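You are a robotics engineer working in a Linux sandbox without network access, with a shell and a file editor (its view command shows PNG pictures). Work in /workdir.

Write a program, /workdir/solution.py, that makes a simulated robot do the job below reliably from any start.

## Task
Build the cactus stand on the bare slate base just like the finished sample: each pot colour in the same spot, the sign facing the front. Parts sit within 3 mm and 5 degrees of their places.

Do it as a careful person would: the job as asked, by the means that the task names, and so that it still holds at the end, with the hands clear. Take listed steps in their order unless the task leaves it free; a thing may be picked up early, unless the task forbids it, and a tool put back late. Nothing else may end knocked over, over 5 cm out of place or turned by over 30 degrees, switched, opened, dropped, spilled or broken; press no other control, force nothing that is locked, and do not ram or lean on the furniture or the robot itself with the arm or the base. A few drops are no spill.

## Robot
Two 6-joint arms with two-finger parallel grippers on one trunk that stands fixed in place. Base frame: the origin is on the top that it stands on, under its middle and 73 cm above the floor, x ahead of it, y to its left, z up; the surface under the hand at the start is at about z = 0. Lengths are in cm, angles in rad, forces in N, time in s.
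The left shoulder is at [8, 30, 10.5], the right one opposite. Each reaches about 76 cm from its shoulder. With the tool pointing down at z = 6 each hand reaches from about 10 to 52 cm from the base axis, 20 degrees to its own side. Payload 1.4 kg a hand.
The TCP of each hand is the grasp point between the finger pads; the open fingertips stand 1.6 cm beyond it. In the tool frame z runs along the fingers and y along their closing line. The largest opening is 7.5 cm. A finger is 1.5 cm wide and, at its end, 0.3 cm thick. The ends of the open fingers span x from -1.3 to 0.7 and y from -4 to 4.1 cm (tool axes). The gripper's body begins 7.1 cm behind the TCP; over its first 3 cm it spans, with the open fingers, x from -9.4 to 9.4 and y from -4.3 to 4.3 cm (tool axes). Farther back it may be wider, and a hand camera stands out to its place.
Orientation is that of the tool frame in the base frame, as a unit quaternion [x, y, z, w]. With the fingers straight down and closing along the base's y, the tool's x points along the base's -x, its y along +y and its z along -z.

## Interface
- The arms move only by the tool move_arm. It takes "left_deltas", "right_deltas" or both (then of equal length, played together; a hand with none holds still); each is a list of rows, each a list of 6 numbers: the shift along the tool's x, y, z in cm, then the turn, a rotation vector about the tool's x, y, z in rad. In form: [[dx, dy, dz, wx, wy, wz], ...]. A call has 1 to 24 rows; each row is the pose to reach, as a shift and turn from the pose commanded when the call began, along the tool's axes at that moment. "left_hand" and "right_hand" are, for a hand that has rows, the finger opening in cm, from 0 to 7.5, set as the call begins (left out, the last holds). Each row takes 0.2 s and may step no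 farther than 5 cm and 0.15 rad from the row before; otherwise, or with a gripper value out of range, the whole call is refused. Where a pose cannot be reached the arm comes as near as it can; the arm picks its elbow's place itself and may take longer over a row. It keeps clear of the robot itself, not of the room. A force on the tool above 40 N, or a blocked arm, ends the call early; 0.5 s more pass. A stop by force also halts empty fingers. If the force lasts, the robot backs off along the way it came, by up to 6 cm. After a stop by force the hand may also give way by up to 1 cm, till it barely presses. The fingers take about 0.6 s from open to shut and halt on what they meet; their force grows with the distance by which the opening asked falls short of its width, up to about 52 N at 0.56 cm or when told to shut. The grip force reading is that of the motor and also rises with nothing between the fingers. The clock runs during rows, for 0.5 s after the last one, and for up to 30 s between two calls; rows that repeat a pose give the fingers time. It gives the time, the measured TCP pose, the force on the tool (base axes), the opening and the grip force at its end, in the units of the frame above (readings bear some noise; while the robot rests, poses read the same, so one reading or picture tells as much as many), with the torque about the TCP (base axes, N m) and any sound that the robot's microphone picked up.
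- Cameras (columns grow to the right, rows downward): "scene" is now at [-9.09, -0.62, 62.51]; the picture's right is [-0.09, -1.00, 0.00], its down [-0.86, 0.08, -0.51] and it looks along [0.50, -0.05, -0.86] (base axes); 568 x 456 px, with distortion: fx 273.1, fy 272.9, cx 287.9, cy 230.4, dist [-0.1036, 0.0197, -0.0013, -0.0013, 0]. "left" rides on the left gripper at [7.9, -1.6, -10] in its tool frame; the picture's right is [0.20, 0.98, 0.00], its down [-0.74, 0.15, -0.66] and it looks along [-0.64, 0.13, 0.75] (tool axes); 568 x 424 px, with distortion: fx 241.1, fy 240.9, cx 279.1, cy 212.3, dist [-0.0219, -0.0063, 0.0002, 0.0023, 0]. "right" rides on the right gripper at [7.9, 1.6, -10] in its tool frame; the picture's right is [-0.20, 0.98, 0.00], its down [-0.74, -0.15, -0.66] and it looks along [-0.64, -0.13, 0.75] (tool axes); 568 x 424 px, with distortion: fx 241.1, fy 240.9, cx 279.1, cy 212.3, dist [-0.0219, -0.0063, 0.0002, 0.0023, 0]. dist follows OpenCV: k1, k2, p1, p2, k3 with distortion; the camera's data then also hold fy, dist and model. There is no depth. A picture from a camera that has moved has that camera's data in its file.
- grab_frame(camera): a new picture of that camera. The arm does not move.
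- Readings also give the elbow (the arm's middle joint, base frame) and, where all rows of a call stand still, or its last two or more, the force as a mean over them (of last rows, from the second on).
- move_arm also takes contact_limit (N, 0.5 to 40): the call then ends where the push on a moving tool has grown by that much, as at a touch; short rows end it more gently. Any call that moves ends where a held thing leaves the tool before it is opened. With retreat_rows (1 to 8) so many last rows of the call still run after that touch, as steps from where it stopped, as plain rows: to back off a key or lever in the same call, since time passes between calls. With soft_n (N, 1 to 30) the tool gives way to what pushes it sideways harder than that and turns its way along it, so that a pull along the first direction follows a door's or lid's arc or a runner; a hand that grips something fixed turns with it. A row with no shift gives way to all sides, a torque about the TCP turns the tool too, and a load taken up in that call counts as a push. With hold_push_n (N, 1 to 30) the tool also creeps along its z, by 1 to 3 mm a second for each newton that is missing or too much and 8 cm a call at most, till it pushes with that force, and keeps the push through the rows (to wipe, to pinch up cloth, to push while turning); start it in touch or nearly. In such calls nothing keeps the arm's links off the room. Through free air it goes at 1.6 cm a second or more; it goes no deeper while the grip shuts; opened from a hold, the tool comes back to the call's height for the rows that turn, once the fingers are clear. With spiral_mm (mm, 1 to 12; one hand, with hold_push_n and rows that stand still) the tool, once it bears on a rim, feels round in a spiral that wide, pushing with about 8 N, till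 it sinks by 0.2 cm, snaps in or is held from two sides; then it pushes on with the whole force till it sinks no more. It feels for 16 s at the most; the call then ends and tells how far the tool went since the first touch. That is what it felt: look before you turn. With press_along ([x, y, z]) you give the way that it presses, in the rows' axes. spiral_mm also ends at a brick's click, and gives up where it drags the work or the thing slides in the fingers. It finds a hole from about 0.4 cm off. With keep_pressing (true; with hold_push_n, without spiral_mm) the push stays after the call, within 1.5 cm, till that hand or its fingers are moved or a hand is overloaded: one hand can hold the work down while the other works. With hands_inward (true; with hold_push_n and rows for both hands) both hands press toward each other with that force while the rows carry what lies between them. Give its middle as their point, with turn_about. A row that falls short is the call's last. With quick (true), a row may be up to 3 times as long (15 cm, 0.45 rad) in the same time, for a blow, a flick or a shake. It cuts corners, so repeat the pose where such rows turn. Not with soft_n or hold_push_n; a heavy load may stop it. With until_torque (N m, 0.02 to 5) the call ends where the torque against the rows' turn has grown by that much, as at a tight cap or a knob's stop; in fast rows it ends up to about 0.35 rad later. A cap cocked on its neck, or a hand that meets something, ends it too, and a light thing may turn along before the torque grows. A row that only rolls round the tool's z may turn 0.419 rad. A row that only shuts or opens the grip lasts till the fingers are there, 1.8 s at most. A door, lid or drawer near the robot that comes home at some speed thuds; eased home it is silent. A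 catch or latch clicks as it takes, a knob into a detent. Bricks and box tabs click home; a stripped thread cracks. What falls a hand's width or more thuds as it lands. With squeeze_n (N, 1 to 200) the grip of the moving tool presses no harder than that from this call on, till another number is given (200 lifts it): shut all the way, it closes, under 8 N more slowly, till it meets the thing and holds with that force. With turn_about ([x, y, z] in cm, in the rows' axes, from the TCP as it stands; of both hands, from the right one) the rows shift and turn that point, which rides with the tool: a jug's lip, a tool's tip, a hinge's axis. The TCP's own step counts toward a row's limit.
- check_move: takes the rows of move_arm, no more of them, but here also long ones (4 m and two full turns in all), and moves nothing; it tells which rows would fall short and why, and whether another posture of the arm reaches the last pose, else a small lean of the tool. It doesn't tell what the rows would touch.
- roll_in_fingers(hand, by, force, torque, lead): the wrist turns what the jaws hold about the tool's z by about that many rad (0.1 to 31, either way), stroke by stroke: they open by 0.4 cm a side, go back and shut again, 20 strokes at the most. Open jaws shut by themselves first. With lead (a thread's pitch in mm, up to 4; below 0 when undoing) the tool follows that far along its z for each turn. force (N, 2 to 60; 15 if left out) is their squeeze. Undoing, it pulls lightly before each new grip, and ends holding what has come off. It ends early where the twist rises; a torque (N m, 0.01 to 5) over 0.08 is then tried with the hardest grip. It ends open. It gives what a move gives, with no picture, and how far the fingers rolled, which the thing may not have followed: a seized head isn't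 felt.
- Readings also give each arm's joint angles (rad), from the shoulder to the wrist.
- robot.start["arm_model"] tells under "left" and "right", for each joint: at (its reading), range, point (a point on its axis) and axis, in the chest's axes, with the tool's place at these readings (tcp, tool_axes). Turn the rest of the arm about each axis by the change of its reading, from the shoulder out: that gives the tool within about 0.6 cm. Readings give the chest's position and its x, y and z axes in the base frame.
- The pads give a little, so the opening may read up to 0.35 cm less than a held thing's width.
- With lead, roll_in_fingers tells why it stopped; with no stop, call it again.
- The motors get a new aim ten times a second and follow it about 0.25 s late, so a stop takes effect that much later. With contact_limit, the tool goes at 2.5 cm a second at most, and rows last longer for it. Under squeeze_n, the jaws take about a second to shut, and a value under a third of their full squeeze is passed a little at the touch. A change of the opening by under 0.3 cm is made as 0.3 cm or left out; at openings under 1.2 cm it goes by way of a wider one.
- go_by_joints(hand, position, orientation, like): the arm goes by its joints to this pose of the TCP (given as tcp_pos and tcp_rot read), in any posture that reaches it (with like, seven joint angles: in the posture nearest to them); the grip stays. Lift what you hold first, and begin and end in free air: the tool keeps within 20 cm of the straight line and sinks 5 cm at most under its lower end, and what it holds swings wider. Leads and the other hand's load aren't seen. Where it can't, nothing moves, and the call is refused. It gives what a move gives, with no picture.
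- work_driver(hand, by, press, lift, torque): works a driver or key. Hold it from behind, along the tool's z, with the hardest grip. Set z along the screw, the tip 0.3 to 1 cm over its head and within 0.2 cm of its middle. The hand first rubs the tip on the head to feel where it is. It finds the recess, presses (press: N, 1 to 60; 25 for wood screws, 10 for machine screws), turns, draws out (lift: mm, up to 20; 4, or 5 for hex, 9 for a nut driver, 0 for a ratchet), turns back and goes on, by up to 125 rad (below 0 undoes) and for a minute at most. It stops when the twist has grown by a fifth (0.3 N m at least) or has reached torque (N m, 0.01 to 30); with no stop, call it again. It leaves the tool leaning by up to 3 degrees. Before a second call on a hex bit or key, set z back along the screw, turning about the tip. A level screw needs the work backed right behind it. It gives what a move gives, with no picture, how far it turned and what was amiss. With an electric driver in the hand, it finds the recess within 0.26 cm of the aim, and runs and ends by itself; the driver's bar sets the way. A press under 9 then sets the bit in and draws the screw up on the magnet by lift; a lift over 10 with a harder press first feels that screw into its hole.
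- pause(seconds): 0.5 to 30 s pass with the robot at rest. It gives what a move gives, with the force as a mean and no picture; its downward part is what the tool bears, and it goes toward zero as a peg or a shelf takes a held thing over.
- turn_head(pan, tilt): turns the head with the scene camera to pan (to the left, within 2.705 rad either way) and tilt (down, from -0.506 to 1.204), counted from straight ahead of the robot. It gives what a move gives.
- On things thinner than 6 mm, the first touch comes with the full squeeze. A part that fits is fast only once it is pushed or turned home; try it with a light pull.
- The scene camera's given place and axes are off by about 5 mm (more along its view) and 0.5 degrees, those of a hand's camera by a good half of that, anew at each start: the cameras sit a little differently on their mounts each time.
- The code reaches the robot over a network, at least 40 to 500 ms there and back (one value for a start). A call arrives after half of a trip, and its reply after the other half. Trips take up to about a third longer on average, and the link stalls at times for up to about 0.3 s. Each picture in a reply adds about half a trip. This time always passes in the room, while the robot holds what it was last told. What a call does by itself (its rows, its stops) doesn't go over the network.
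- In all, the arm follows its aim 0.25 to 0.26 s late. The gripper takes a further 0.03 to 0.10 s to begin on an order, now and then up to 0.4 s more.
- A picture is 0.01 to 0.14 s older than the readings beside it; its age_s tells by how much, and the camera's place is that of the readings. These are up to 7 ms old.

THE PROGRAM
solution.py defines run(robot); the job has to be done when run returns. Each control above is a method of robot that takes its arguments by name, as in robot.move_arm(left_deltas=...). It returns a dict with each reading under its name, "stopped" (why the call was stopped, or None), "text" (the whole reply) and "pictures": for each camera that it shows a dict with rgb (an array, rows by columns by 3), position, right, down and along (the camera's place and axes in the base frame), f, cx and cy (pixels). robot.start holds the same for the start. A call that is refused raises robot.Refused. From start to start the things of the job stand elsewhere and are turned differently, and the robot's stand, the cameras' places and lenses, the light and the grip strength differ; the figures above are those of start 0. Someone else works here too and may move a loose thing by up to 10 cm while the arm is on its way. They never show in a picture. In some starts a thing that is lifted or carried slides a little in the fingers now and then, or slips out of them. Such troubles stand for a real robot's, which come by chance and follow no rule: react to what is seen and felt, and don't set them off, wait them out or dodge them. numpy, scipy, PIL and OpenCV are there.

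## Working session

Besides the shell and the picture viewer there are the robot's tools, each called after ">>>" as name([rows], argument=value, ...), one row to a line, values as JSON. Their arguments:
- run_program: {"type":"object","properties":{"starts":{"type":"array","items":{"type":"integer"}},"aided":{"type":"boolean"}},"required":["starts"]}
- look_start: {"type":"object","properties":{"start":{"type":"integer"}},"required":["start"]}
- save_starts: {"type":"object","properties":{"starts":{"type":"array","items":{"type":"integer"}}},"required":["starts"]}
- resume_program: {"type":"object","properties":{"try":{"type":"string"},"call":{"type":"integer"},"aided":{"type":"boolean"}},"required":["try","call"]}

Start 0 reads:
t: 0.0
left_tcp_pos: [39.76, 29.43, 11.78]
left_tcp_rot: [-0.002, 1.0, -0.005, -0.006]
left_contact_force: [-0.4, 0.0, -0.5]
left_wrist_torque: [-0.02, -0.02, 0.01]
left_gripper_width: 7.5
left_gripper_force: 0.0
left_joint angles: [0.01, 0.44, 0.0, 1.318, 1.396, 1.56, 0.012]
left_elbow: [19.2, 29.9, 34.41]
right_tcp_pos: [39.84, -29.44, 12.18]
right_tcp_rot: [0.003, 1.0, 0.005, -0.01]
right_contact_force: [-0.1, -0.4, -0.2]
right_wrist_torque: [0.01, -0.02, -0.01]
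right_gripper_width: 7.5
right_gripper_force: 0.1
right_joint angles: [0.009, 0.452, 0.0, 1.286, 1.422, 1.56, 0.014]
right_elbow: [19.5, -29.92, 34.3]
chest position: [-0.01, 0.02, 10.49]
chest axes: [[1.0, 0.0, 0.0], [0.0, 1.0, 0.0], [0.0, 0.0, 1.0]]
head pan, tilt: [-0.089, 1.04]
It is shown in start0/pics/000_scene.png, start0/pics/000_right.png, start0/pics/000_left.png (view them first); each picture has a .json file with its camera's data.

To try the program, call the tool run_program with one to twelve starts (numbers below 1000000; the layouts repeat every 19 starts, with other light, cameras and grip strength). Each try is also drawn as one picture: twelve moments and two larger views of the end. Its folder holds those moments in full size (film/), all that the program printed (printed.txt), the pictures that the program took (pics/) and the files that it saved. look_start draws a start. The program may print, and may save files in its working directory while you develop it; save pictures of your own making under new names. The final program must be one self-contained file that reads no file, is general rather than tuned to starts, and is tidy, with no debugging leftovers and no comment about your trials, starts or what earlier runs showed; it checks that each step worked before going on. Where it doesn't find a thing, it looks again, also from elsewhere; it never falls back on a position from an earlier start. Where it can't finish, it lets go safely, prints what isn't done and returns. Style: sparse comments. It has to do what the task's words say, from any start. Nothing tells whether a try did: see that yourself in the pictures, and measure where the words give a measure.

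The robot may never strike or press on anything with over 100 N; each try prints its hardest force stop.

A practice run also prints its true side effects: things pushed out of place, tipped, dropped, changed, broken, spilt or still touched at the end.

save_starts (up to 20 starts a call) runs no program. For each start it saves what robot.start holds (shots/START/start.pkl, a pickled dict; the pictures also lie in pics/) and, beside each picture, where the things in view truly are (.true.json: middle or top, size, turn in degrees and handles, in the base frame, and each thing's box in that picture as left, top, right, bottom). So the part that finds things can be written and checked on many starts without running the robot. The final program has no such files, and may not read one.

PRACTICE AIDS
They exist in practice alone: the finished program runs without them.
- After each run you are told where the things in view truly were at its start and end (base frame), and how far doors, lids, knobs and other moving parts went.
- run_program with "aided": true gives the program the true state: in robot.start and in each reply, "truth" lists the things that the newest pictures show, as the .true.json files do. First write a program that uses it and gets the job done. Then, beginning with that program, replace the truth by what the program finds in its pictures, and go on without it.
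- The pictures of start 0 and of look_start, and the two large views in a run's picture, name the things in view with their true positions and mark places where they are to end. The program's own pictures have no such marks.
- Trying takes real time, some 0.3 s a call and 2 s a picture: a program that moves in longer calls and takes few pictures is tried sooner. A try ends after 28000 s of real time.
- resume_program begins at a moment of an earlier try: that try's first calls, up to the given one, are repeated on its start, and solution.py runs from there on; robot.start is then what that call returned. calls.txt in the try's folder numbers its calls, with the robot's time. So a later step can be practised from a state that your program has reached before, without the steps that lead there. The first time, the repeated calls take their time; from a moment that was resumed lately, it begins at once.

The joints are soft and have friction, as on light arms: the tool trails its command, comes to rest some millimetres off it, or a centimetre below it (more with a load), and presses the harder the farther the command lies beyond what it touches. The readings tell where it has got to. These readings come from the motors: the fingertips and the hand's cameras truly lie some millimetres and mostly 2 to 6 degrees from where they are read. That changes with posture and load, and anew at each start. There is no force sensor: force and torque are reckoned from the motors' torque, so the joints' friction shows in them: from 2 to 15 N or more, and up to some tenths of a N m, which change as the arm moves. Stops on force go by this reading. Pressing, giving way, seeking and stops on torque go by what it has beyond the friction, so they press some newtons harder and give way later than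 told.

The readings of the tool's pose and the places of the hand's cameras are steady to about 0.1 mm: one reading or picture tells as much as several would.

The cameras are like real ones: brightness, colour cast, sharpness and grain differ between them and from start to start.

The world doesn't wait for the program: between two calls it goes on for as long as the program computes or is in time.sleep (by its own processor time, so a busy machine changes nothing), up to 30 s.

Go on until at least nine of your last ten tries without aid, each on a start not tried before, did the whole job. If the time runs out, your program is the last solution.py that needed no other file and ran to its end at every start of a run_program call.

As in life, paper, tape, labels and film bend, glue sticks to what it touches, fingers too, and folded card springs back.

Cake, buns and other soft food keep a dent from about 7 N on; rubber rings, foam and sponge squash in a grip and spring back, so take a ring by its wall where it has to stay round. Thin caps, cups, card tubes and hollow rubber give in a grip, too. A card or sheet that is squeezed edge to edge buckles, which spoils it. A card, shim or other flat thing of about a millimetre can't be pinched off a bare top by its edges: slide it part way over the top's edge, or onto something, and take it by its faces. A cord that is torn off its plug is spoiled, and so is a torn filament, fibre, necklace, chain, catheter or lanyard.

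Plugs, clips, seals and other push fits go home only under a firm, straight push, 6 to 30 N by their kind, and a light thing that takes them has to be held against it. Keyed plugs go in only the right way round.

```bash
cd /workdir; ls -laR . | head -50; cat start0/pics/*.json; nproc; python3 -c "import cv2, scipy, numpy; print(cv2.__version__, scipy.__version__, numpy.__version__)"
```

```text
.:
total 16
drwxr-xr-x  4 agent agent 4096 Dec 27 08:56 .
drwxr-xr-x 22 root  root  4096 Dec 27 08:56 ..
drwxr-xr-x  2 agent agent 4096 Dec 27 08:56 pics
drwxr-xr-x  3 agent agent 4096 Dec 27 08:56 start0

./pics:
total 8
drwxr-xr-x 2 agent agent 4096 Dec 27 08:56 .
drwxr-xr-x 4 agent agent 4096 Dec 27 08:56 ..

./start0:
total 12
drwxr-xr-x 3 agent agent 4096 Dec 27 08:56 .
drwxr-xr-x 4 agent agent 4096 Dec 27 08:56 ..
drwxr-xr-x 2 agent agent 4096 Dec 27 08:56 pics

./start0/pics:
total 1104
drwxr-xr-x 2 agent agent   4096 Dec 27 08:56 .
drwxr-xr-x 3 agent agent   4096 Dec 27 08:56 ..
-rw-r--r-- 1 agent agent    274 Jan  1  1970 000_left.json
-rw-r--r-- 1 agent agent 358841 Jan  1  1970 000_left.png
-rw-r--r-- 1 agent agent    275 Jan  1  1970 000_right.json
-rw-r--r-- 1 agent agent 360230 Jan  1  1970 000_right.png
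-rw-r--r-- 1 agent agent    275 Jan  1  1970 000_scene.json
-rw-r--r-- 1 agent agent 386229 Jan  1  1970 000_scene.png
{"position": [32.0, 27.81, 21.94], "right": [-0.2065, 0.9784, -0.0073], "down": [0.7464, 0.1624, 0.6454], "along": [0.6326, 0.1278, -0.7638], "f": 241.1, "cx": 279.1, "cy": 212.3, "fy": 240.9, "dist": [-0.0219, -0.0063, 0.0002, 0.0023, 0], "model": "radial", "age_s": 0.027}{"position": [32.18, -27.84, 22.37], "right": [0.2076, 0.9782, 0.0068], "down": [0.7503, -0.1636, 0.6405], "along": [0.6276, -0.1279, -0.768], "f": 241.1, "cx": 279.1, "cy": 212.3, "fy": 240.9, "dist": [-0.0219, -0.0063, 0.0002, 0.0023, 0], "model": "radial", "age_s": 0.015}{"position": [-9.09, -0.62, 62.51], "right": [-0.0895, -0.996, 0.0], "down": [-0.8589, 0.0772, -0.5063], "along": [0.5042, -0.0453, -0.8624], "f": 273.1, "cx": 287.9, "cy": 230.4, "fy": 272.9, "dist": [-0.1036, 0.0197, -0.0013, -0.0013, 0], "model": "radial", "age_s": 0.027}2
4.12.0 1.16.1 2.3.5
```

View /workdir/start0/pics/000_scene.png

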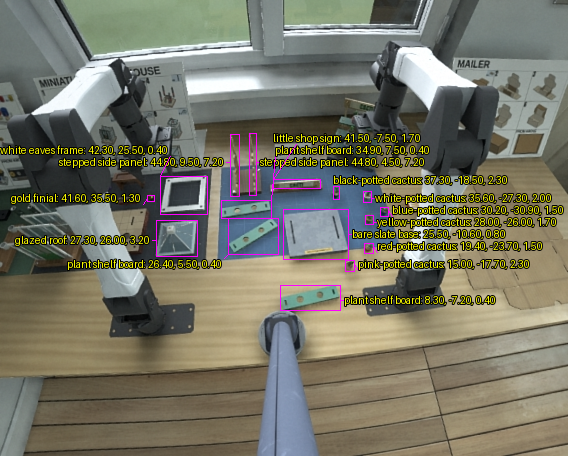

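View /workdir/start0/pics/000_left.png

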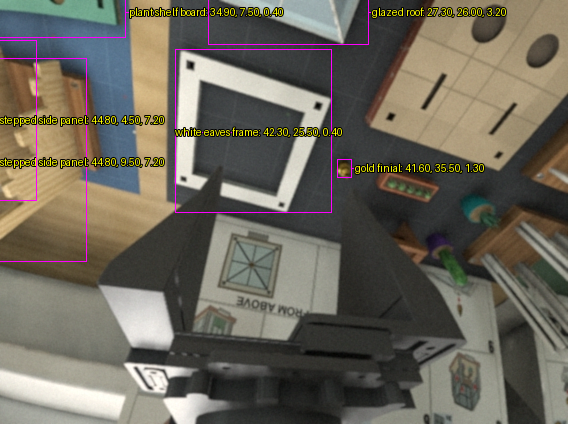

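View /workdir/start0/pics/000_right.png

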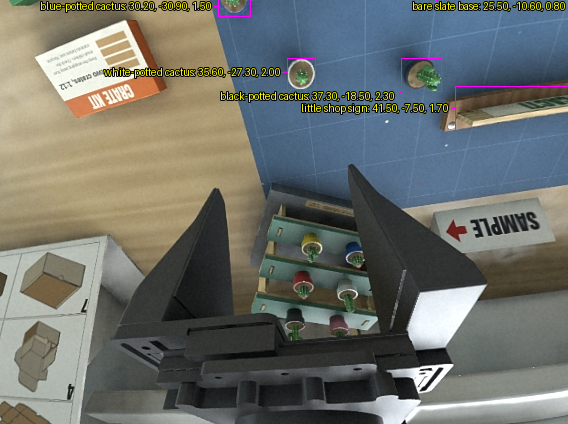

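>>> save_starts(starts=[0,1,2,3,4,5,6,7,8,9,10,11,12,13,14,15,16,17,18])

```text
shots/0: start.pkl, pics/000_scene.true.json, pics/000_right.true.json, pics/000_left.true.json
shots/1: start.pkl, pics/000_scene.true.json, pics/000_right.true.json, pics/000_left.true.json
shots/2: start.pkl, pics/000_scene.true.json, pics/000_right.true.json, pics/000_left.true.json
shots/3: start.pkl, pics/000_scene.true.json, pics/000_right.true.json, pics/000_left.true.json
shots/4: start.pkl, pics/000_scene.true.json, pics/000_right.true.json, pics/000_left.true.json
shots/5: start.pkl, pics/000_scene.true.json, pics/000_right.true.json, pics/000_left.true.json
shots/6: start.pkl, pics/000_scene.true.json, pics/000_right.true.json, pics/000_left.true.json
shots/7: start.pkl, pics/000_scene.true.json, pics/000_right.true.json, pics/000_left.true.json
shots/8: start.pkl, pics/000_scene.true.json, pics/000_right.true.json, pics/000_left.true.json
shots/9: start.pkl, pics/000_scene.true.json, pics/000_right.true.json, pics/000_left.true.json
shots/10: start.pkl, pics/000_scene.true.json, pics/000_right.true.json, pics/000_left.true.json
shots/11: start.pkl, pics/000_scene.true.json, pics/000_right.true.json, pics/000_left.true.json
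shots/12: start.pkl, pics/000_scene.true.json, pics/000_right.true.json, pics/000_left.true.json
shots/13: start.pkl, pics/000_scene.true.json, pics/000_right.true.json, pics/000_left.true.json
shots/14: start.pkl, pics/000_scene.true.json, pics/000_right.true.json, pics/000_left.true.json
shots/15: start.pkl, pics/000_scene.true.json, pics/000_right.true.json, pics/000_left.true.json
shots/16: start.pkl, pics/000_scene.true.json, pics/000_right.true.json, pics/000_left.true.json
shots/17: start.pkl, pics/000_scene.true.json, pics/000_right.true.json, pics/000_left.true.json
shots/18: start.pkl, pics/000_scene.true.json, pics/000_right.true.json, pics/000_left.true.json
```

>>> look_start(start=1)

```text
t: 0.0
left_tcp_pos: [39.76, 29.4, 11.49]
left_tcp_rot: [-0.003, 1.0, -0.006, -0.005]
left_contact_force: [-0.8, -0.8, -0.2]
left_wrist_torque: [0.02, -0.02, 0.02]
left_gripper_width: 7.5
left_gripper_force: 0.0
left_joint angles: [0.009, 0.438, 0.0, 1.33, 1.384, 1.559, 0.016]
left_elbow: [19.23, 29.9, 34.4]
right_tcp_pos: [39.83, -29.51, 12.24]
right_tcp_rot: [0.003, 1.0, 0.004, -0.009]
right_contact_force: [0.0, -1.0, -0.7]
right_wrist_torque: [0.02, -0.01, 0.04]
right_gripper_width: 7.5
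right_gripper_force: 0.0
right_joint angles: [0.009, 0.45, 0.0, 1.285, 1.424, 1.562, 0.016]
right_elbow: [19.5, -29.92, 34.29]
chest position: [0.01, -0.01, 10.5]
chest axes: [[1.0, 0.0, 0.0], [0.0, 1.0, 0.0], [0.0, 0.0, 1.0]]
head pan, tilt: [-0.119, 1.021]
pictures: runs/002_start1/pics/000_scene.png, runs/002_start1/pics/000_right.png, runs/002_start1/pics/000_left.png
```

```bash
cd /workdir; ls -R shots/0; cat shots/0/pics/000_scene.true.json; echo; cat shots/0/pics/000_right.true.json; python3 -c "
import pickle
d=pickle.load(open('shots/0/start.pkl','rb'))
for k,v in d.items():
    if k=='pictures':
        for c,p in v.items(): print(c,{a:(b if a!='rgb' else b.shape) for a,b in p.items()})
    else: print(k,v)
"
```

```text
shots/0:
pics
start.pkl

shots/0/pics:
000_left.json
000_left.png
000_left.true.json
000_right.json
000_right.png
000_right.true.json
000_scene.json
000_scene.png
000_scene.true.json
{"time_s": 0.0, "things": [{"name": "bare slate base", "centre": [25.5, -10.6, 0.8], "size": [15.0, 12.6, 1.6], "yaw": -88.0, "tilt": 0, "foot_top_z": [0.0, 1.6], "box": [283, 209, 348, 259]}, {"name": "stepped side panel", "centre": [44.8, 9.5, 7.2], "size": [0.4, 11.0, 13.8], "yaw": -90.0, "tilt": 0, "foot_top_z": [0.4, 14.1], "box": [230, 134, 239, 196]}, {"name": "stepped side panel", "centre": [44.8, 4.5, 7.2], "size": [0.4, 11.0, 13.8], "yaw": -90.0, "tilt": 0, "foot_top_z": [0.4, 14.1], "box": [249, 133, 256, 195]}, {"name": "plant shelf board", "centre": [8.3, -7.2, 0.4], "size": [13.6, 3.0, 0.8], "yaw": 98.0, "tilt": 0, "foot_top_z": [0.0, 0.8], "box": [280, 285, 340, 310]}, {"name": "plant shelf board", "centre": [26.4, 5.5, 0.4], "size": [13.6, 3.0, 0.8], "yaw": -59.0, "tilt": 0, "foot_top_z": [0.0, 0.8], "box": [228, 218, 278, 254]}, {"name": "plant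 shelf board", "centre": [34.9, 7.5, 0.4], "size": [13.6, 3.0, 0.8], "yaw": -84.0, "tilt": 0, "foot_top_z": [0.0, 0.8], "box": [221, 200, 271, 218]}, {"name": "red-potted cactus", "centre": [19.4, -23.7, 1.5], "size": [2.0, 2.0, 3.0], "yaw": -116.0, "tilt": 0, "foot_top_z": [0.0, 3.1], "box": [364, 243, 373, 253]}, {"name": "pink-potted cactus", "centre": [15.0, -17.7, 2.3], "size": [2.0, 2.0, 4.6], "yaw": -87.0, "tilt": 0, "foot_top_z": [0.0, 4.6], "box": [345, 260, 354, 271]}, {"name": "yellow-potted cactus", "centre": [28.0, -26.0, 1.7], "size": [2.0, 2.0, 3.4], "yaw": -133.0, "tilt": 0, "foot_top_z": [0.0, 3.5], "box": [365, 215, 373, 224]}, {"name": "blue-potted cactus", "centre": [30.2, -30.9, 1.5], "size": [2.0, 2.0, 3.0], "yaw": -61.0, "tilt": 0, "foot_top_z": [0.0, 3.1], "box": [380, 207, 388, 216]}, {"name": "black-potted cactus", "centre": [37.3, -18.5, 2.3], "size": [2.0, 2.0, 4.6], "yaw": -165.0, "tilt": 0, "foot_top_z": [0.0, 4.6], "box": [333, 186, 339, 199]}, {"name": "white-potted cactus", "centre": [35.6, -27.3, 2.0], "size": [2.0, 2.0, 3.9], "yaw": -75.0, "tilt": 0, "foot_top_z": [0.0, 3.9], "box": [363, 191, 371, 202]}, {"name": "little shop sign", "centre": [41.5, -7.5, 1.7], "size": [13.6, 0.4, 2.8], "yaw": -90.0, "tilt": 0, "foot_top_z": [0.3, 3.1], "box": [273, 179, 320, 188]}, {"name": "white eaves frame", "centre": [42.3, 25.5, 0.4], "size": [12.4, 12.4, 0.8], "yaw": -90.0, "tilt": 0, "foot_top_z": [0.0, 0.8], "box": [160, 176, 207, 214]}, {"name": "gold finial", "centre": [41.6, 35.5, 1.3], "size": [1.2, 1.2, 2.5], "yaw": 90.0, "tilt": 0, "foot_top_z": [0.0, 2.5], "box": [147, 195, 154, 201]}, {"name": "glazed roof", "centre": [27.3, 26.0, 3.2], "size": [9.9, 9.9, 6.4], "yaw": -90.0, "tilt": 0, "foot_top_z": [0.0, 6.4], "box": [156, 220, 197, 256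]}]}
{"time_s": 0.0, "things": [{"name": "bare slate base", "centre": [25.5, -10.6, 0.8], "size": [15.0, 12.6, 1.6], "yaw": -88.0, "tilt": 0, "foot_top_z": [0.0, 1.6], "box": [424, -20, 449, -12]}, {"name": "stepped side panel", "centre": [44.8, 9.5, 7.2], "size": [0.4, 11.0, 13.8], "yaw": -90.0, "tilt": 0, "foot_top_z": [0.4, 14.1]}, {"name": "stepped side panel", "centre": [44.8, 4.5, 7.2], "size": [0.4, 11.0, 13.8], "yaw": -90.0, "tilt": 0, "foot_top_z": [0.4, 14.1]}, {"name": "plant shelf board", "centre": [8.3, -7.2, 0.4], "size": [13.6, 3.0, 0.8], "yaw": 98.0, "tilt": 0, "foot_top_z": [0.0, 0.8]}, {"name": "plant shelf board", "centre": [26.4, 5.5, 0.4], "size": [13.6, 3.0, 0.8], "yaw": -59.0, "tilt": 0, "foot_top_z": [0.0, 0.8]}, {"name": "plant shelf board", "centre": [34.9, 7.5, 0.4], "size": [13.6, 3.0, 0.8], "yaw": -84.0, "tilt": 0, "foot_top_z": [0.0, 0.8]}, {"name": "red-potted cactus", "centre": [19.4, -23.7, 1.5], "size": [2.0, 2.0, 3.0], "yaw": -116.0, "tilt": 0, "foot_top_z": [0.0, 3.1]}, {"name": "pink-potted cactus", "centre": [15.0, -17.7, 2.3], "size": [2.0, 2.0, 4.6], "yaw": -87.0, "tilt": 0, "foot_top_z": [0.0, 4.6]}, {"name": "yellow-potted cactus", "centre": [28.0, -26.0, 1.7], "size": [2.0, 2.0, 3.4], "yaw": -133.0, "tilt": 0, "foot_top_z": [0.0, 3.5]}, {"name": "blue-potted cactus", "centre": [30.2, -30.9, 1.5], "size": [2.0, 2.0, 3.0], "yaw": -61.0, "tilt": 0, "foot_top_z": [0.0, 3.1], "box": [218, -23, 250, 16]}, {"name": "black-potted cactus", "centre": [37.3, -18.5, 2.3], "size": [2.0, 2.0, 4.6], "yaw": -165.0, "tilt": 0, "foot_top_z": [0.0, 4.6], "box": [401, 58, 441, 91]}, {"name": "white-potted cactus", "centre": [35.6, -27.3, 2.0], "size": [2.0, 2.0, 3.9], "yaw": -75.0, "tilt": 0, "foot_top_z": [0.0, 3.9], "box": [287, 58, 315, 89]}, {"name":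 "little shop sign", "centre": [41.5, -7.5, 1.7], "size": [13.6, 0.4, 2.8], "yaw": -90.0, "tilt": 0, "foot_top_z": [0.3, 3.1], "box": [455, 86, 587, 131]}, {"name": "white eaves frame", "centre": [42.3, 25.5, 0.4], "size": [12.4, 12.4, 0.8], "yaw": -90.0, "tilt": 0, "foot_top_z": [0.0, 0.8]}, {"name": "gold finial", "centre": [41.6, 35.5, 1.3], "size": [1.2, 1.2, 2.5], "yaw": 90.0, "tilt": 0, "foot_top_z": [0.0, 2.5]}, {"name": "glazed roof", "centre": [27.3, 26.0, 3.2], "size": [9.9, 9.9, 6.4], "yaw": -90.0, "tilt": 0, "foot_top_z": [0.0, 6.4]}]}stopped None
text t: 0.0
left_tcp_pos: [39.76, 29.43, 11.78]
left_tcp_rot: [-0.002, 1.0, -0.005, -0.006]
left_contact_force: [-0.4, 0.0, -0.5]
left_wrist_torque: [-0.02, -0.02, 0.01]
left_gripper_width: 7.5
left_gripper_force: 0.0
left_joint angles: [0.01, 0.44, 0.0, 1.318, 1.396, 1.56, 0.012]
left_elbow: [19.2, 29.9, 34.41]
right_tcp_pos: [39.84, -29.44, 12.18]
right_tcp_rot: [0.003, 1.0, 0.005, -0.01]
right_contact_force: [-0.1, -0.4, -0.2]
right_wrist_torque: [0.01, -0.02, -0.01]
right_gripper_width: 7.5
right_gripper_force: 0.1
right_joint angles: [0.009, 0.452, 0.0, 1.286, 1.422, 1.56, 0.014]
right_elbow: [19.5, -29.92, 34.3]
chest position: [-0.01, 0.02, 10.49]
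chest axes: [[1.0, 0.0, 0.0], [0.0, 1.0, 0.0], [0.0, 0.0, 1.0]]
head pan, tilt: [-0.089, 1.04]
t 0.0
left_tcp_pos [39.76, 29.43, 11.78]
left_tcp_rot [-0.002, 1.0, -0.005, -0.006]
left_contact_force [-0.4, 0.0, -0.5]
left_wrist_torque [-0.02, -0.02, 0.01]
left_gripper_width 7.5
left_gripper_force 0.0
left_joint angles [0.01, 0.44, 0.0, 1.318, 1.396, 1.56, 0.012]
left_elbow [19.2, 29.9, 34.41]
right_tcp_pos [39.84, -29.44, 12.18]
right_tcp_rot [0.003, 1.0, 0.005, -0.01]
right_contact_force [-0.1, -0.4, -0.2]
right_wrist_torque [0.01, -0.02, -0.01]
right_gripper_width 7.5
right_gripper_force 0.1
right_joint angles [0.009, 0.452, 0.0, 1.286, 1.422, 1.56, 0.014]
right_elbow [19.5, -29.92, 34.3]
chest position [-0.01, 0.02, 10.49]
chest axes [[1.0, 0.0, 0.0], [0.0, 1.0, 0.0], [0.0, 0.0, 1.0]]
head pan, tilt [-0.089, 1.04]
scene {'position': array([-9.09, -0.62, 62.51]), 'right': array([-0.0895, -0.996 ,  0.    ]), 'down': array([-0.8589,  0.0772, -0.5063]), 'along': array([ 0.5042, -0.0453, -0.8624]), 'f': 273.1, 'cx': 287.9, 'cy': 230.4, 'fy': 272.9, 'dist': array([-0.1036,  0.0197, -0.0013, -0.0013,  0.    ]), 'model': 'radial', 'age_s': 0.027, 'rgb': (456, 568, 3)}
right {'position': array([ 32.18, -27.84,  22.37]), 'right': array([0.2076, 0.9782, 0.0068]), 'down': array([ 0.7503, -0.1636,  0.6405]), 'along': array([ 0.6276, -0.1279, -0.768 ]), 'f': 241.1, 'cx': 279.1, 'cy': 212.3, 'fy': 240.9, 'dist': array([-0.0219, -0.0063,  0.0002,  0.0023,  0.    ]), 'model': 'radial', 'age_s': 0.015, 'rgb': (424, 568, 3)}
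left {'position': array([32.  , 27.81, 21.94]), 'right': array([-0.2065,  0.9784, -0.0073]), 'down': array([0.7464, 0.1624, 0.6454]), 'along': array([ 0.6326,  0.1278, -0.7638]), 'f': 241.1, 'cx': 279.1, 'cy': 212.3, 'fy': 240.9, 'dist': array([-0.0219, -0.0063,  0.0002,  0.0023,  0.    ]), 'model': 'radial', 'age_s': 0.027, 'rgb': (424, 568, 3)}
arm_model {'left': {'at': [0.00977, 0.43965, 0.0, 1.31703, 1.39661, 1.5598, 0.01292], 'range': [[-2.58309, 3.01942], [-1.53589, 2.05949], [0.0, 0.0], [0.03491, 3.05433], [-1.53589, 1.53589], [0.03491, 3.10669], [-2.05949, 2.05949]], 'point': [[6.0, 30.0, -4.09], [8.0, 29.98, 0.0], [8.0, 29.98, 0.0], [19.24, 29.87, 23.89], [44.42, 29.62, 25.26], [48.28, 29.59, 17.81], [44.29, 29.59, 14.33]], 'axis': [[0.0, 0.0, -1.0], [0.0097, 1.0, 0.0], [0.0, 0.0, 0.0], [0.0097, 1.0, 0.0], [0.0097, 1.0, 0.0], [0.9999, -0.0097, -0.0118], [0.0119, 0.0109, 0.9999]], 'slides': [False, False, False, False, False, False, False], 'tcp': [39.74, 29.43, 1.29], 'tool_axes': [[-0.9999, -0.0031, 0.0119], [-0.0033, 0.9999, -0.0108], [-0.0119, -0.0109, -0.9999]]}, 'right': {'at': [0.00925, 0.45187, 0.0, 1.28561, 1.42227, 1.56067, 0.01431], 'range': [[-2.58309, 3.01942], [-1.53589, 2.05949], [0.0, 0.0], [0.03491, 3.05433], [-1.53589, 1.53589], [0.03491, 3.10669], [-2.05949, 2.05949]], 'point': [[6.0, -30.0, -4.09], [8.0, -29.98, 0.0], [8.0, -29.98, 0.0], [19.53, -29.87, 23.75], [44.68, -29.64, 25.6], [48.5, -29.61, 18.13], [44.48, -29.61, 14.68]], 'axis': [[0.0, 0.0, 1.0], [-0.0092, 1.0, 0.0], [0.0, 0.0, 0.0], [-0.0092, 1.0, 0.0], [-0.0092, 1.0, 0.0], [-0.9998, -0.0092, 0.0182], [-0.0183, 0.01, -0.9998]], 'slides': [False, False, False, False, False, False, False], 'tcp': [39.84, -29.46, 1.66], 'tool_axes': [[-0.9998, 0.0052, 0.0184], [0.0053, 0.9999, 0.0099],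 [-0.0183, 0.01, -0.9998]]}}
```

View /workdir/runs/002_start1/pics/000_scene.png

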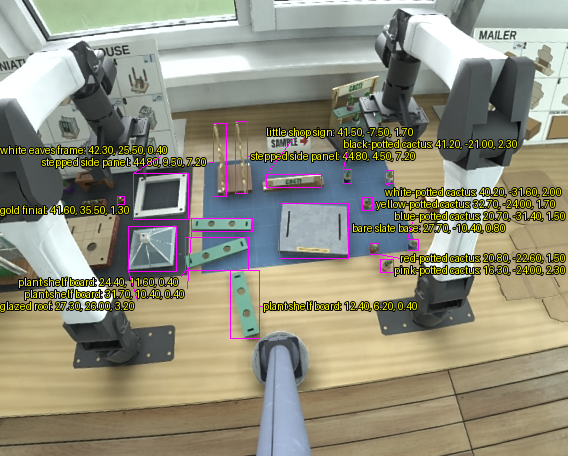

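```bash
cd /workdir; mkdir -p tmp; python3 -c "
import json
for s in range(19):
    d=json.load(open(f'shots/{s}/pics/000_scene.true.json'))
    print(s, end=' ')
    for t in d['things']:
        n=t['name']
        if n in('white eaves frame','gold finial','glazed roof'): continue
        short={'bare slate base':'BASE','stepped side panel':'pan','plant shelf board':'brd','little shop sign':'sign'}.get(n,n.split('-')[0][:3])
        print(short,t['centre'][:2],int(t['yaw']) if 'cactus' not in n else t['size'][2], end='; ')
    print()
"
python3 -c "
import pickle,cv2,numpy as np
ims=[]
for s in range(19):
    d=pickle.load(open(f'shots/{s}/start.pkl','rb'))
    p=d['pictures']['scene']
    print(s,p['position'],p['f'],p['cx'],p['cy'],p['rgb'].shape,d['head pan, tilt'],d['right_tcp_pos'],d['pictures']['right']['f'],d['pictures']['right']['rgb'].shape)
    ims.append(p['rgb'][90:350,130:450])
ims.append(ims[0]*0)
for k in range(2):
    m=np.vstack([np.hstack(ims[k*9+i*3:k*9+i*3+3]) for i in range(3)])
    cv2.imwrite(f'tmp/m{k}.png',cv2.resize(m[...,::-1],None,fx=1.6,fy=1.6,interpolation=cv2.INTER_CUBIC))
"
```

```text
0 BASE [25.5, -10.6] -88; pan [44.8, 9.5] -90; pan [44.8, 4.5] -90; brd [8.3, -7.2] 98; brd [26.4, 5.5] -59; brd [34.9, 7.5] -84; red [19.4, -23.7] 3.0; pin [15.0, -17.7] 4.6; yel [28.0, -26.0] 3.4; blu [30.2, -30.9] 3.0; bla [37.3, -18.5] 4.6; whi [35.6, -27.3] 3.9; sign [41.5, -7.5] -90; 
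1 BASE [27.7, -10.4] -101; pan [44.8, 9.5] -90; pan [44.8, 4.5] -90; brd [12.4, 6.2] 10; brd [24.4, 11.6] -76; brd [31.7, 10.4] -97; red [20.8, -22.6] 3.0; pin [16.3, -24.0] 4.6; yel [32.7, -24.0] 3.4; blu [20.7, -31.4] 3.0; bla [41.2, -21.0] 4.6; whi [40.2, -31.6] 3.9; sign [41.5, -7.5] -90; 
2 BASE [31.4, -9.5] -96; pan [44.8, 9.5] -90; pan [44.8, 4.5] -90; brd [13.7, -12.2] 118; brd [19.2, 8.7] 24; brd [35.2, 8.5] 81; red [23.0, -21.3] 3.0; pin [15.7, -27.6] 4.6; yel [26.9, -25.3] 3.4; blu [27.0, -30.3] 3.0; bla [39.5, -23.8] 4.6; whi [45.7, -24.3] 3.9; sign [41.5, -7.5] -90; 
3 BASE [29.0, -9.6] -100; pan [44.8, 9.5] -90; pan [44.8, 4.5] -90; brd [8.9, 9.6] -85; brd [14.0, -14.9] 121; brd [29.5, 4.9] 25; red [24.4, -22.3] 3.0; pin [15.7, -25.9] 4.6; yel [32.5, -21.3] 3.4; blu [25.7, -32.1] 3.0; bla [37.5, -23.9] 4.6; whi [23.4, -27.8] 3.9; sign [41.5, -7.5] -90; 
4 BASE [28.7, -5.8] -101; pan [44.8, 14.5] -90; pan [44.8, 9.5] -90; brd [15.7, -2.6] 83; brd [28.4, 16.8] -101; brd [35.5, 12.1] -94; red [33.7, -19.3] 3.0; pin [18.4, -21.1] 4.6; yel [17.8, -15.5] 3.4; blu [27.4, -26.9] 3.0; bla [39.4, -13.9] 4.6; whi [46.8, -15.1] 3.9; sign [41.5, -2.5] -90; fin [47.4, -30.9] -95; 
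5 BASE [29.6, -11.2] -90; pan [44.8, 9.5] -90; pan [44.8, 4.5] -90; brd [9.1, -7.2] -81; brd [24.2, 5.8] -73; brd [33.9, 5.7] -104; red [18.2, -17.7] 3.0; pin [13.0, -20.6] 4.6; yel [30.5, -22.2] 3.4; blu [22.7, -30.4] 3.0; bla [36.2, -22.0] 4.6; whi [35.3, -28.1] 3.9; sign [41.5, -7.5] -90; fin [48.0, -27.3] -106; 
6 BASE [31.0, -8.4] -99; pan [44.8, 9.5] -90; pan [44.8, 4.5] -90; brd [10.2, 7.8] -8; brd [13.6, -8.8] 74; brd [44.0, 14.5] -175; red [24.6, -23.5] 3.0; pin [20.6, -14.9] 4.6; yel [29.7, -25.5] 3.4; blu [17.0, -20.4] 3.0; bla [34.9, -23.7] 4.6; whi [28.3, -33.4] 3.9; sign [41.5, -7.5] -90; fin [45.7, -34.4] -102; 
7 BASE [30.6, -9.1] -85; pan [44.8, 9.5] -90; pan [44.8, 4.5] -90; brd [13.9, 6.2] 106; brd [23.7, 12.3] -72; brd [44.6, 14.5] 11; red [13.9, -16.7] 3.0; pin [17.9, -23.9] 4.6; yel [26.2, -26.3] 3.4; blu [26.0, -32.1] 3.0; bla [40.1, -22.4] 4.6; whi [33.8, -22.2] 3.9; sign [41.5, -7.5] -90; fin [48.6, -35.6] -126; 
8 BASE [30.1, -5.9] -93; pan [44.8, 14.5] -90; pan [44.8, 9.5] -90; brd [13.3, 14.0] 178; brd [17.3, -5.7] -101; brd [29.6, 10.9] -146; red [23.0, -16.8] 3.0; pin [11.8, -20.2] 4.6; yel [28.4, -17.6] 3.4; blu [22.7, -21.3] 3.0; bla [37.1, -19.2] 4.6; whi [35.5, -25.6] 3.9; sign [41.5, -2.5] -90; 
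9 BASE [29.5, -7.9] -81; pan [44.8, 9.5] -90; pan [44.8, 4.5] -90; brd [13.4, 10.2] -111; brd [24.0, 11.1] -63; brd [13.9, -14.9] 146; red [20.0, -23.1] 3.0; pin [19.5, -31.6] 4.6; yel [27.0, -19.3] 3.4; blu [36.9, -27.8] 3.0; bla [35.9, -23.6] 4.6; whi [27.5, -34.5] 3.9; sign [41.5, -7.5] -90; fin [49.2, -32.7] -71; 
10 BASE [29.6, -8.3] -84; pan [44.8, 9.5] -90; pan [44.8, 4.5] -90; brd [10.5, -14.9] 119; brd [13.8, -2.3] -3; brd [24.1, 8.6] 79; red [24.2, -22.6] 3.0; pin [18.0, -17.5] 4.6; yel [29.2, -19.7] 3.4; blu [32.5, -31.0] 3.0; bla [35.0, -20.9] 4.6; whi [24.7, -31.4] 3.9; sign [41.5, -7.5] -90; fin [50.8, -32.8] -122; 
11 BASE [31.5, -10.8] -84; pan [44.8, 9.5] -90; pan [44.8, 4.5] -90; brd [25.7, 6.2] 61; brd [35.0, 9.6] 94; brd [12.7, -2.7] 127; red [12.5, -14.1] 3.0; pin [14.0, -27.1] 4.6; yel [17.0, -22.7] 3.4; blu [41.9, -22.9] 3.0; bla [43.1, -18.7] 4.6; whi [23.2, -30.6] 3.9; sign [41.5, -7.5] -90; fin [46.0, -36.2] -109; 
12 BASE [30.6, -10.1] -91; pan [44.8, 9.5] -90; pan [44.8, 4.5] -90; brd [13.4, 0.7] 24; brd [25.9, 11.3] -75; brd [35.2, 6.8] -85; red [10.8, -12.5] 3.0; pin [16.9, -19.2] 4.6; yel [17.3, -11.0] 3.4; blu [23.3, -31.5] 3.0; bla [42.0, -18.5] 4.6; whi [47.5, -17.4] 3.9; sign [41.5, -7.5] -90; fin [48.3, -30.3] -77; 
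13 BASE [30.0, -14.4] -92; pan [44.8, 4.5] -90; pan [44.8, -0.5] -90; brd [59.2, 5.5] 117; brd [10.4, 1.8] -102; brd [31.1, 5.9] -115; red [17.0, -26.0] 3.0; pin [17.3, -20.5] 4.6; yel [27.1, -25.0] 3.4; blu [29.6, -32.5] 3.0; bla [33.6, -25.1] 4.6; whi [31.5, -38.5] 3.9; sign [41.5, -12.5] -90; see [41.3, 37.3] -90; lit [47.3, 37.3] -90; 
14 BASE [27.3, -10.6] -101; pan [44.8, 9.5] -90; pan [44.8, 4.5] -90; brd [23.7, 7.4] -93; brd [33.1, 10.6] -116; brd [11.1, 0.3] -105; red [20.1, -23.0] 3.0; pin [14.1, -28.3] 4.6; yel [27.8, -22.4] 3.4; blu [38.6, -25.0] 3.0; bla [39.8, -19.6] 4.6; whi [40.3, -30.1] 3.9; sign [41.5, -7.5] -90; 
15 BASE [31.7, -9.1] -89; pan [44.8, 9.5] -90; pan [44.8, 4.5] -90; brd [21.9, 11.8] 106; brd [12.6, -12.1] 159; brd [31.5, 7.2] -85; red [19.1, -23.7] 3.0; pin [12.3, -19.7] 4.6; yel [28.4, -20.5] 3.4; blu [27.3, -28.2] 3.0; bla [34.0, -20.6] 4.6; whi [41.1, -22.2] 3.9; sign [41.5, -7.5] -90; fin [49.8, -35.4] -97; 
16 BASE [29.0, -16.0] -99; pan [44.8, 4.5] -90; pan [44.8, -0.5] -90; brd [12.5, 2.6] -66; brd [23.2, 4.3] -98; brd [36.1, 4.4] -90; red [13.4, -16.8] 3.0; yel [17.3, -23.2] 3.4; blu [27.5, -33.9] 3.0; bla [33.3, -29.1] 4.6; whi [33.4, -33.6] 3.9; sign [41.5, -12.5] -90; see [41.3, 37.3] -90; lit [47.3, 37.3] -90; 
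17 BASE [27.8, -20.9] -94; pan [44.8, -0.5] -90; pan [44.8, -5.5] -90; brd [9.9, 0.0] 109; brd [26.8, 0.5] -114; brd [34.4, -1.9] -87; red [15.7, -25.6] 3.0; yel [26.9, -33.9] 3.4; blu [33.2, -38.6] 3.0; bla [33.7, -32.9] 4.6; whi [30.3, -43.3] 3.9; sign [41.5, -17.5] -90; see [41.3, 32.3] -90; lit [47.3, 32.3] -90; fin [46.8, -34.1] -82; 
18 BASE [30.3, -8.9] -88; pan [44.8, 9.5] -90; pan [44.8, 4.5] -90; brd [20.3, 12.1] 40; brd [12.5, -2.0] -123; brd [32.5, 8.1] -98; red [22.9, -27.6] 3.0; pin [13.8, -19.9] 4.6; yel [23.3, -23.0] 3.4; blu [22.8, -31.9] 3.0; bla [20.4, -16.9] 4.6; whi [33.5, -29.7] 3.9; sign [41.5, -7.5] -90; fin [46.1, -25.6] -83; 
0 [-9.09 -0.62 62.51] 273.1 287.9 230.4 (456, 568, 3) [-0.089, 1.04] [39.84, -29.44, 12.18] 241.1 (424, 568, 3)
1 [-9.04 -0.83 62.73] 317.6 287.9 230.4 (456, 568, 3) [-0.119, 1.021] [39.83, -29.51, 12.24] 241.1 (424, 568, 3)
2 [-9.35  0.45 62.38] 274.1 287.9 230.4 (456, 568, 3) [0.068, 1.072] [39.73, -29.53, 12.21] 241.1 (424, 568, 3)
3 [-8.61 -0.26 63.15] 252.6 287.9 230.4 (456, 568, 3) [-0.035, 0.963] [39.8, -29.44, 12.15] 241.1 (424, 568, 3)
4 [-8.41 -0.62 63.43] 313.0 287.9 230.4 (456, 568, 3) [-0.082, 0.925] [39.81, -29.55, 12.19] 241.1 (424, 568, 3)
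5 [-10.09  -2.16  62.04] 296.6 287.9 230.4 (456, 568, 3) [-0.351, 1.124] [39.83, -29.42, 12.16] 241.1 (424, 568, 3)
6 [-9.48 -0.95 62.31] 272.2 287.9 230.4 (456, 568, 3) [-0.145, 1.084] [39.73, -29.52, 12.2] 241.1 (424, 568, 3)
7 [-9.78 -1.42 62.12] 296.8 287.9 230.4 (456, 568, 3) [-0.223, 1.112] [39.75, -29.47, 12.64] 241.1 (424, 568, 3)
8 [-9.16 -0.89 62.61] 313.9 287.9 230.4 (456, 568, 3) [-0.131, 1.038] [39.79, -29.55, 12.19] 241.1 (424, 568, 3)
9 [-8.74 -1.6  63.19] 331.3 287.9 230.4 (456, 568, 3) [-0.216, 0.958] [39.77, -29.47, 12.11] 241.1 (424, 568, 3)
10 [-9.08 -2.29 63.02] 280.5 287.9 230.4 (456, 568, 3) [-0.319, 0.981] [39.75, -29.42, 12.18] 241.1 (424, 568, 3)
11 [-9.94 -2.15 62.17] 325.2 287.9 230.4 (456, 568, 3) [-0.342, 1.105] [39.77, -29.49, 12.21] 241.1 (424, 568, 3)
12 [-9.03 -2.08 63.01] 295.1 287.9 230.4 (456, 568, 3) [-0.29, 0.981] [39.78, -29.47, 12.19] 241.1 (424, 568, 3)
13 [-9.98 -1.86 62.05] 293.6 287.9 230.4 (456, 568, 3) [-0.3, 1.122] [39.78, -29.5, 12.23] 241.1 (424, 568, 3)
14 [-8.87 -0.58 62.87] 274.2 287.9 230.4 (456, 568, 3) [-0.08, 1.002] [39.81, -29.4, 12.18] 241.1 (424, 568, 3)
15 [-9.44  0.75 62.32] 275.1 287.9 230.4 (456, 568, 3) [0.113, 1.082] [39.89, -29.44, 12.15] 241.1 (424, 568, 3)
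16 [-9.97 -2.09 62.11] 326.5 287.9 230.4 (456, 568, 3) [-0.333, 1.114] [39.75, -29.48, 12.18] 241.1 (424, 568, 3)
17 [-9.76 -3.41 62.83] 334.9 287.9 230.4 (456, 568, 3) [-0.501, 1.007] [39.81, -29.5, 12.17] 241.1 (424, 568, 3)
18 [-8.88 -0.9  62.9 ] 264.6 287.9 230.4 (456, 568, 3) [-0.126, 0.997] [39.85, -29.48, 12.17] 241.1 (424, 568, 3)
```

View /workdir/tmp/m0.png

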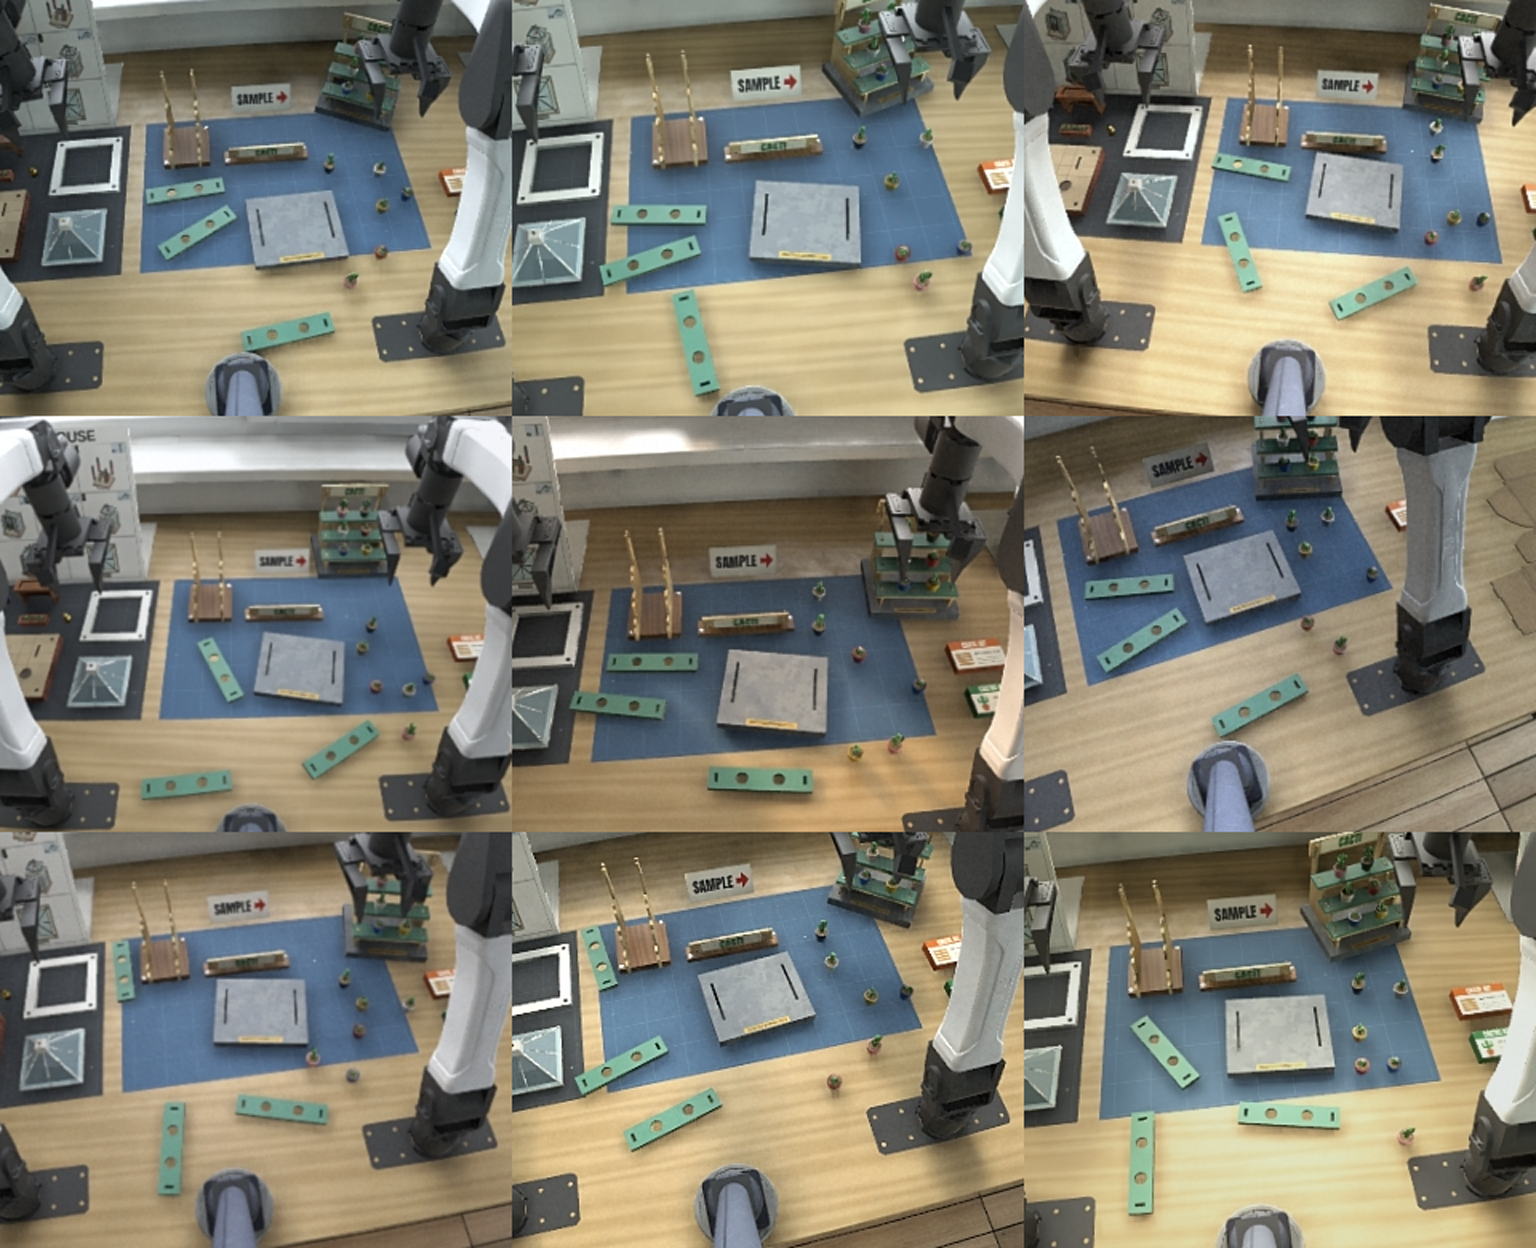

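```bash
cd /workdir; cat > solution.py <<'EOF'
import numpy as np, pickle
from scipy.spatial.transform import Rotation as Rot
def R_of(yaw=0,pitch=0,roll=0):
    R0=np.diag([-1.,1,-1])
    return Rot.from_euler('z',yaw,degrees=True).as_matrix()@Rot.from_euler('y',-pitch,degrees=True).as_matrix()@Rot.from_euler('x',roll,degrees=True).as_matrix()@R0
def run(robot):
    log=[]
    def go(h,p,R):
        try:
            r=robot.go_by_joints(hand=h,position=[float(v) for v in p],orientation=Rot.from_matrix(R).as_quat().tolist())
        except robot.Refused as e:
            print('refused',p,e); return
        print(h,p,r[h+'_tcp_pos'],r[h+'_tcp_rot'],r[h+'_joint angles'],r['t'])
        g=robot.grab_frame(camera=h)
        log.append((r,g))
        return r,g
    print([a for a in dir(robot) if not a.startswith('_')])
    r,g=go('right',[38,-28,16],R_of(0,10))
    print(r['text']); print(r.keys()); print(g['text']); print(g.keys())
    r=robot.move_arm(right_deltas=[[0,0,-1,0,0,0]])
    print(r['text']); print(r.keys(), r['pictures'].keys())
    go('right',[40,-28,20],R_of(0,0))
    go('right',[43,-27,22],R_of(0,-10))
    go('right',[48,-27,22],R_of(0,-25))
    go('right',[42,-14,22],R_of(-50,0))
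    go('right',[38,-7,8],R_of(0,0))
    go('right',[28,-10,8],R_of(0,0))
    go('right',[30,-10,10],R_of(0,-30))
    go('right',[30,-30,15],R_of(0,0))
    go('left',[40,20,20],R_of(0,0))
    go('left',[43,19,14],R_of(-80,0))
    go('left',[43,19,20],R_of(-80,0))
    go('left',[44,7,20],R_of(0,0))
    go('left',[34,7,6],R_of(0,0))
    go('left',[26,5,5],R_of(0,-20))
    pickle.dump(log,open('log.pkl','wb'))
EOF
```

```text
(no output)
```

>>> run_program(starts=[0], aided=true)

```text
start 0: the program ran to its end; ended at 11 s after 23 calls; force stops 0; side effects: none; picture: runs/003_start0/film.png
truly, at the start (base frame, cm): bare slate base middle [25.5, -10.6, 0.8], turned -88.0 degrees; stepped side panel middle [44.8, 9.5, 7.2], turned -90.0 degrees; stepped side panel middle [44.8, 4.5, 7.2], turned -90.0 degrees; plant shelf board middle [8.3, -7.2, 0.4], turned 98.0 degrees; plant shelf board middle [26.4, 5.5, 0.4], turned -59.0 degrees; plant shelf board middle [34.9, 7.5, 0.4], turned -84.0 degrees; red-potted cactus middle [19.4, -23.7, 1.5], turned -116.0 degrees; pink-potted cactus middle [15.0, -17.7, 2.3], turned -87.0 degrees; yellow-potted cactus middle [28.0, -26.0, 1.7], turned -133.0 degrees; blue-potted cactus middle [30.2, -30.9, 1.5], turned -61.0 degrees; black-potted cactus middle [37.3, -18.5, 2.3], turned -165.0 degrees; white-potted cactus middle [35.6, -27.3, 2.0], turned -75.0 degrees; little shop sign middle [41.5, -7.5, 1.7], turned -90.0 degrees; white eaves frame middle [42.3, 25.5, 0.4], turned -90.0 degrees; gold finial middle [41.6, 35.5, 1.3], turned 90.0 degrees; glazed roof middle [27.3, 26.0, 3.2], turned -90.0 degrees
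truly, at the end (base frame, cm): bare slate base middle [25.5, -10.6, 0.8], turned -88.0 degrees; stepped side panel middle [44.8, 9.5, 7.2], turned -90.0 degrees; stepped side panel middle [44.8, 4.5, 7.2], turned -90.0 degrees; plant shelf board middle [8.3, -7.2, 0.4], turned 98.0 degrees; plant shelf board middle [26.4, 5.5, 0.4], turned -59.0 degrees; plant shelf board middle [34.9, 7.5, 0.4], turned -84.0 degrees; red-potted cactus middle [19.4, -23.7, 1.5], turned -116.0 degrees; pink-potted cactus middle [15.0, -17.7, 2.3], turned -87.0 degrees; yellow-potted cactus middle [28.0, -26.0, 1.7], turned -133.0 degrees; blue-potted cactus middle [30.2, -30.9, 1.5], turned -61.0 degrees; black-potted cactus middle [37.3, -18.5, 2.3], turned -165.0 degrees; white-potted cactus middle [35.6, -27.3, 2.0], turned -75.0 degrees; little shop sign middle [41.5, -7.5, 1.7], turned -90.0 degrees; orange crate kit middle [32.3, -43.0, 0.9], turned -88.0 degrees; green cactus kit middle [24.3, -43.0, 0.9], turned -88.0 degrees; glazed roof middle [27.3, 26.0, 3.2], turned -90.0 degrees
ures'])
t: 1.9
left_tcp_pos: [39.76, 29.4, 11.77]
left_tcp_rot: [-0.001, 1.0, -0.005, -0.006]
left_contact_force: [-0.7, -0.4, 0.2]
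left_wrist_torque: [0.0, 0.01, 0.02]
left_gripper_width: 7.5
left_gripper_force: 0.1
left_joint angles: [0.01, 0.44, 0.0, 1.318, 1.396, 1.56, 0.012]
left_elbow: [19.2, 29.9, 34.41]
right_tcp_pos: [37.81, -28.05, 16.59]
right_tcp_rot: [-0.001, 0.996, 0.005, 0.085]
right_contact_force: [-2.3, -1.0, -3.4]
right_wrist_torque: [0.07, -0.1, 0.08]
right_gripper_width: 7.5
right_gripper_force: 0.0
right_joint angles: [0.054, 0.204, 0.0, 1.421, 1.347, 1.569, 0.051]
right_elbow: [13.39, -29.59, 36.39]
right joints allow a turn about the tool's z of: [2.094, -2.094]
chest position: [-0.01, 0.02, 10.49]
chest axes: [[1.0, 0.0, 0.0], [0.0, 1.0, 0.0], [0.0, 0.0, 1.0]]
head pan, tilt: [-0.089, 1.04]
dict_keys(['stopped', 'text', 't', 'left_tcp_pos', 'left_tcp_rot', 'left_contact_force', 'left_wrist_torque', 'left_gripper_width', 'left_gripper_force', 'left_joint angles', 'left_elbow', 'right_tcp_pos', 'right_tcp_rot', 'right_contact_force', 'right_wrist_torque', 'right_gripper_width', 'right_gripper_force', 'right_joint angles', 'right_elbow', "right joints allow a turn about the tool's z of", 'chest position', 'chest axes', 'head pan, tilt', 'truth', 'pictures']) dict_keys([])
refused [40, -28, 20] it found no way there; nothing moved
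refused [43, -27, 22] it found no way there; nothing moved
refused [48, -27, 22] it found no way there; nothing moved
refused [42, -14, 22] it found no way there; nothing moved
right [38, -7, 8] [37.32, -6.78, 7.54] [-0.03, 1.0, -0.002, -0.007] [0.579, 0.642, 0.0, 1.173, 1.339, 1.567, 0.52] 3.5
right [28, -10, 8] [27.76, -10.35, 8.06] [-0.005, 1.0, -0.008, -0.015] [0.642, 0.253, 0.0, 1.723, 1.199, 1.566, 0.632] 4.8
refused [30, -10, 10] it found no way there; nothing moved
right [30, -30, 15] [30.28, -29.83, 14.48] [0.02, 1.0, -0.003, 0.001] [0.003, 0.058, 0.0, 1.688, 1.395, 1.576, 0.044] 6.3
refused [40, 20, 20] it found no way there; nothing moved
left [43, 19, 14] [42.57, 18.49, 14.21] [0.619, 0.785, 0.0, 0.014] [0.394, 0.534, 0.0, 1.073, 1.508, 1.564, -0.941] 7.7
refused [43, 19, 20] it found no way there; nothing moved
refused [44, 7, 20] it found no way there; nothing moved
left [34, 7, 6] [33.67, 7.46, 5.22] [0.035, 0.999, 0.01, -0.02] [0.616, 0.538, 0.0, 1.438, 1.21, 1.566, 0.546] 9.4
left [26, 5, 5] [27.09, 4.96, 5.26] [0.012, 0.99, -0.004, -0.141] [0.696, 0.562, 0.0, 1.475, 1.323, 1.386, 0.653] 10.4
```

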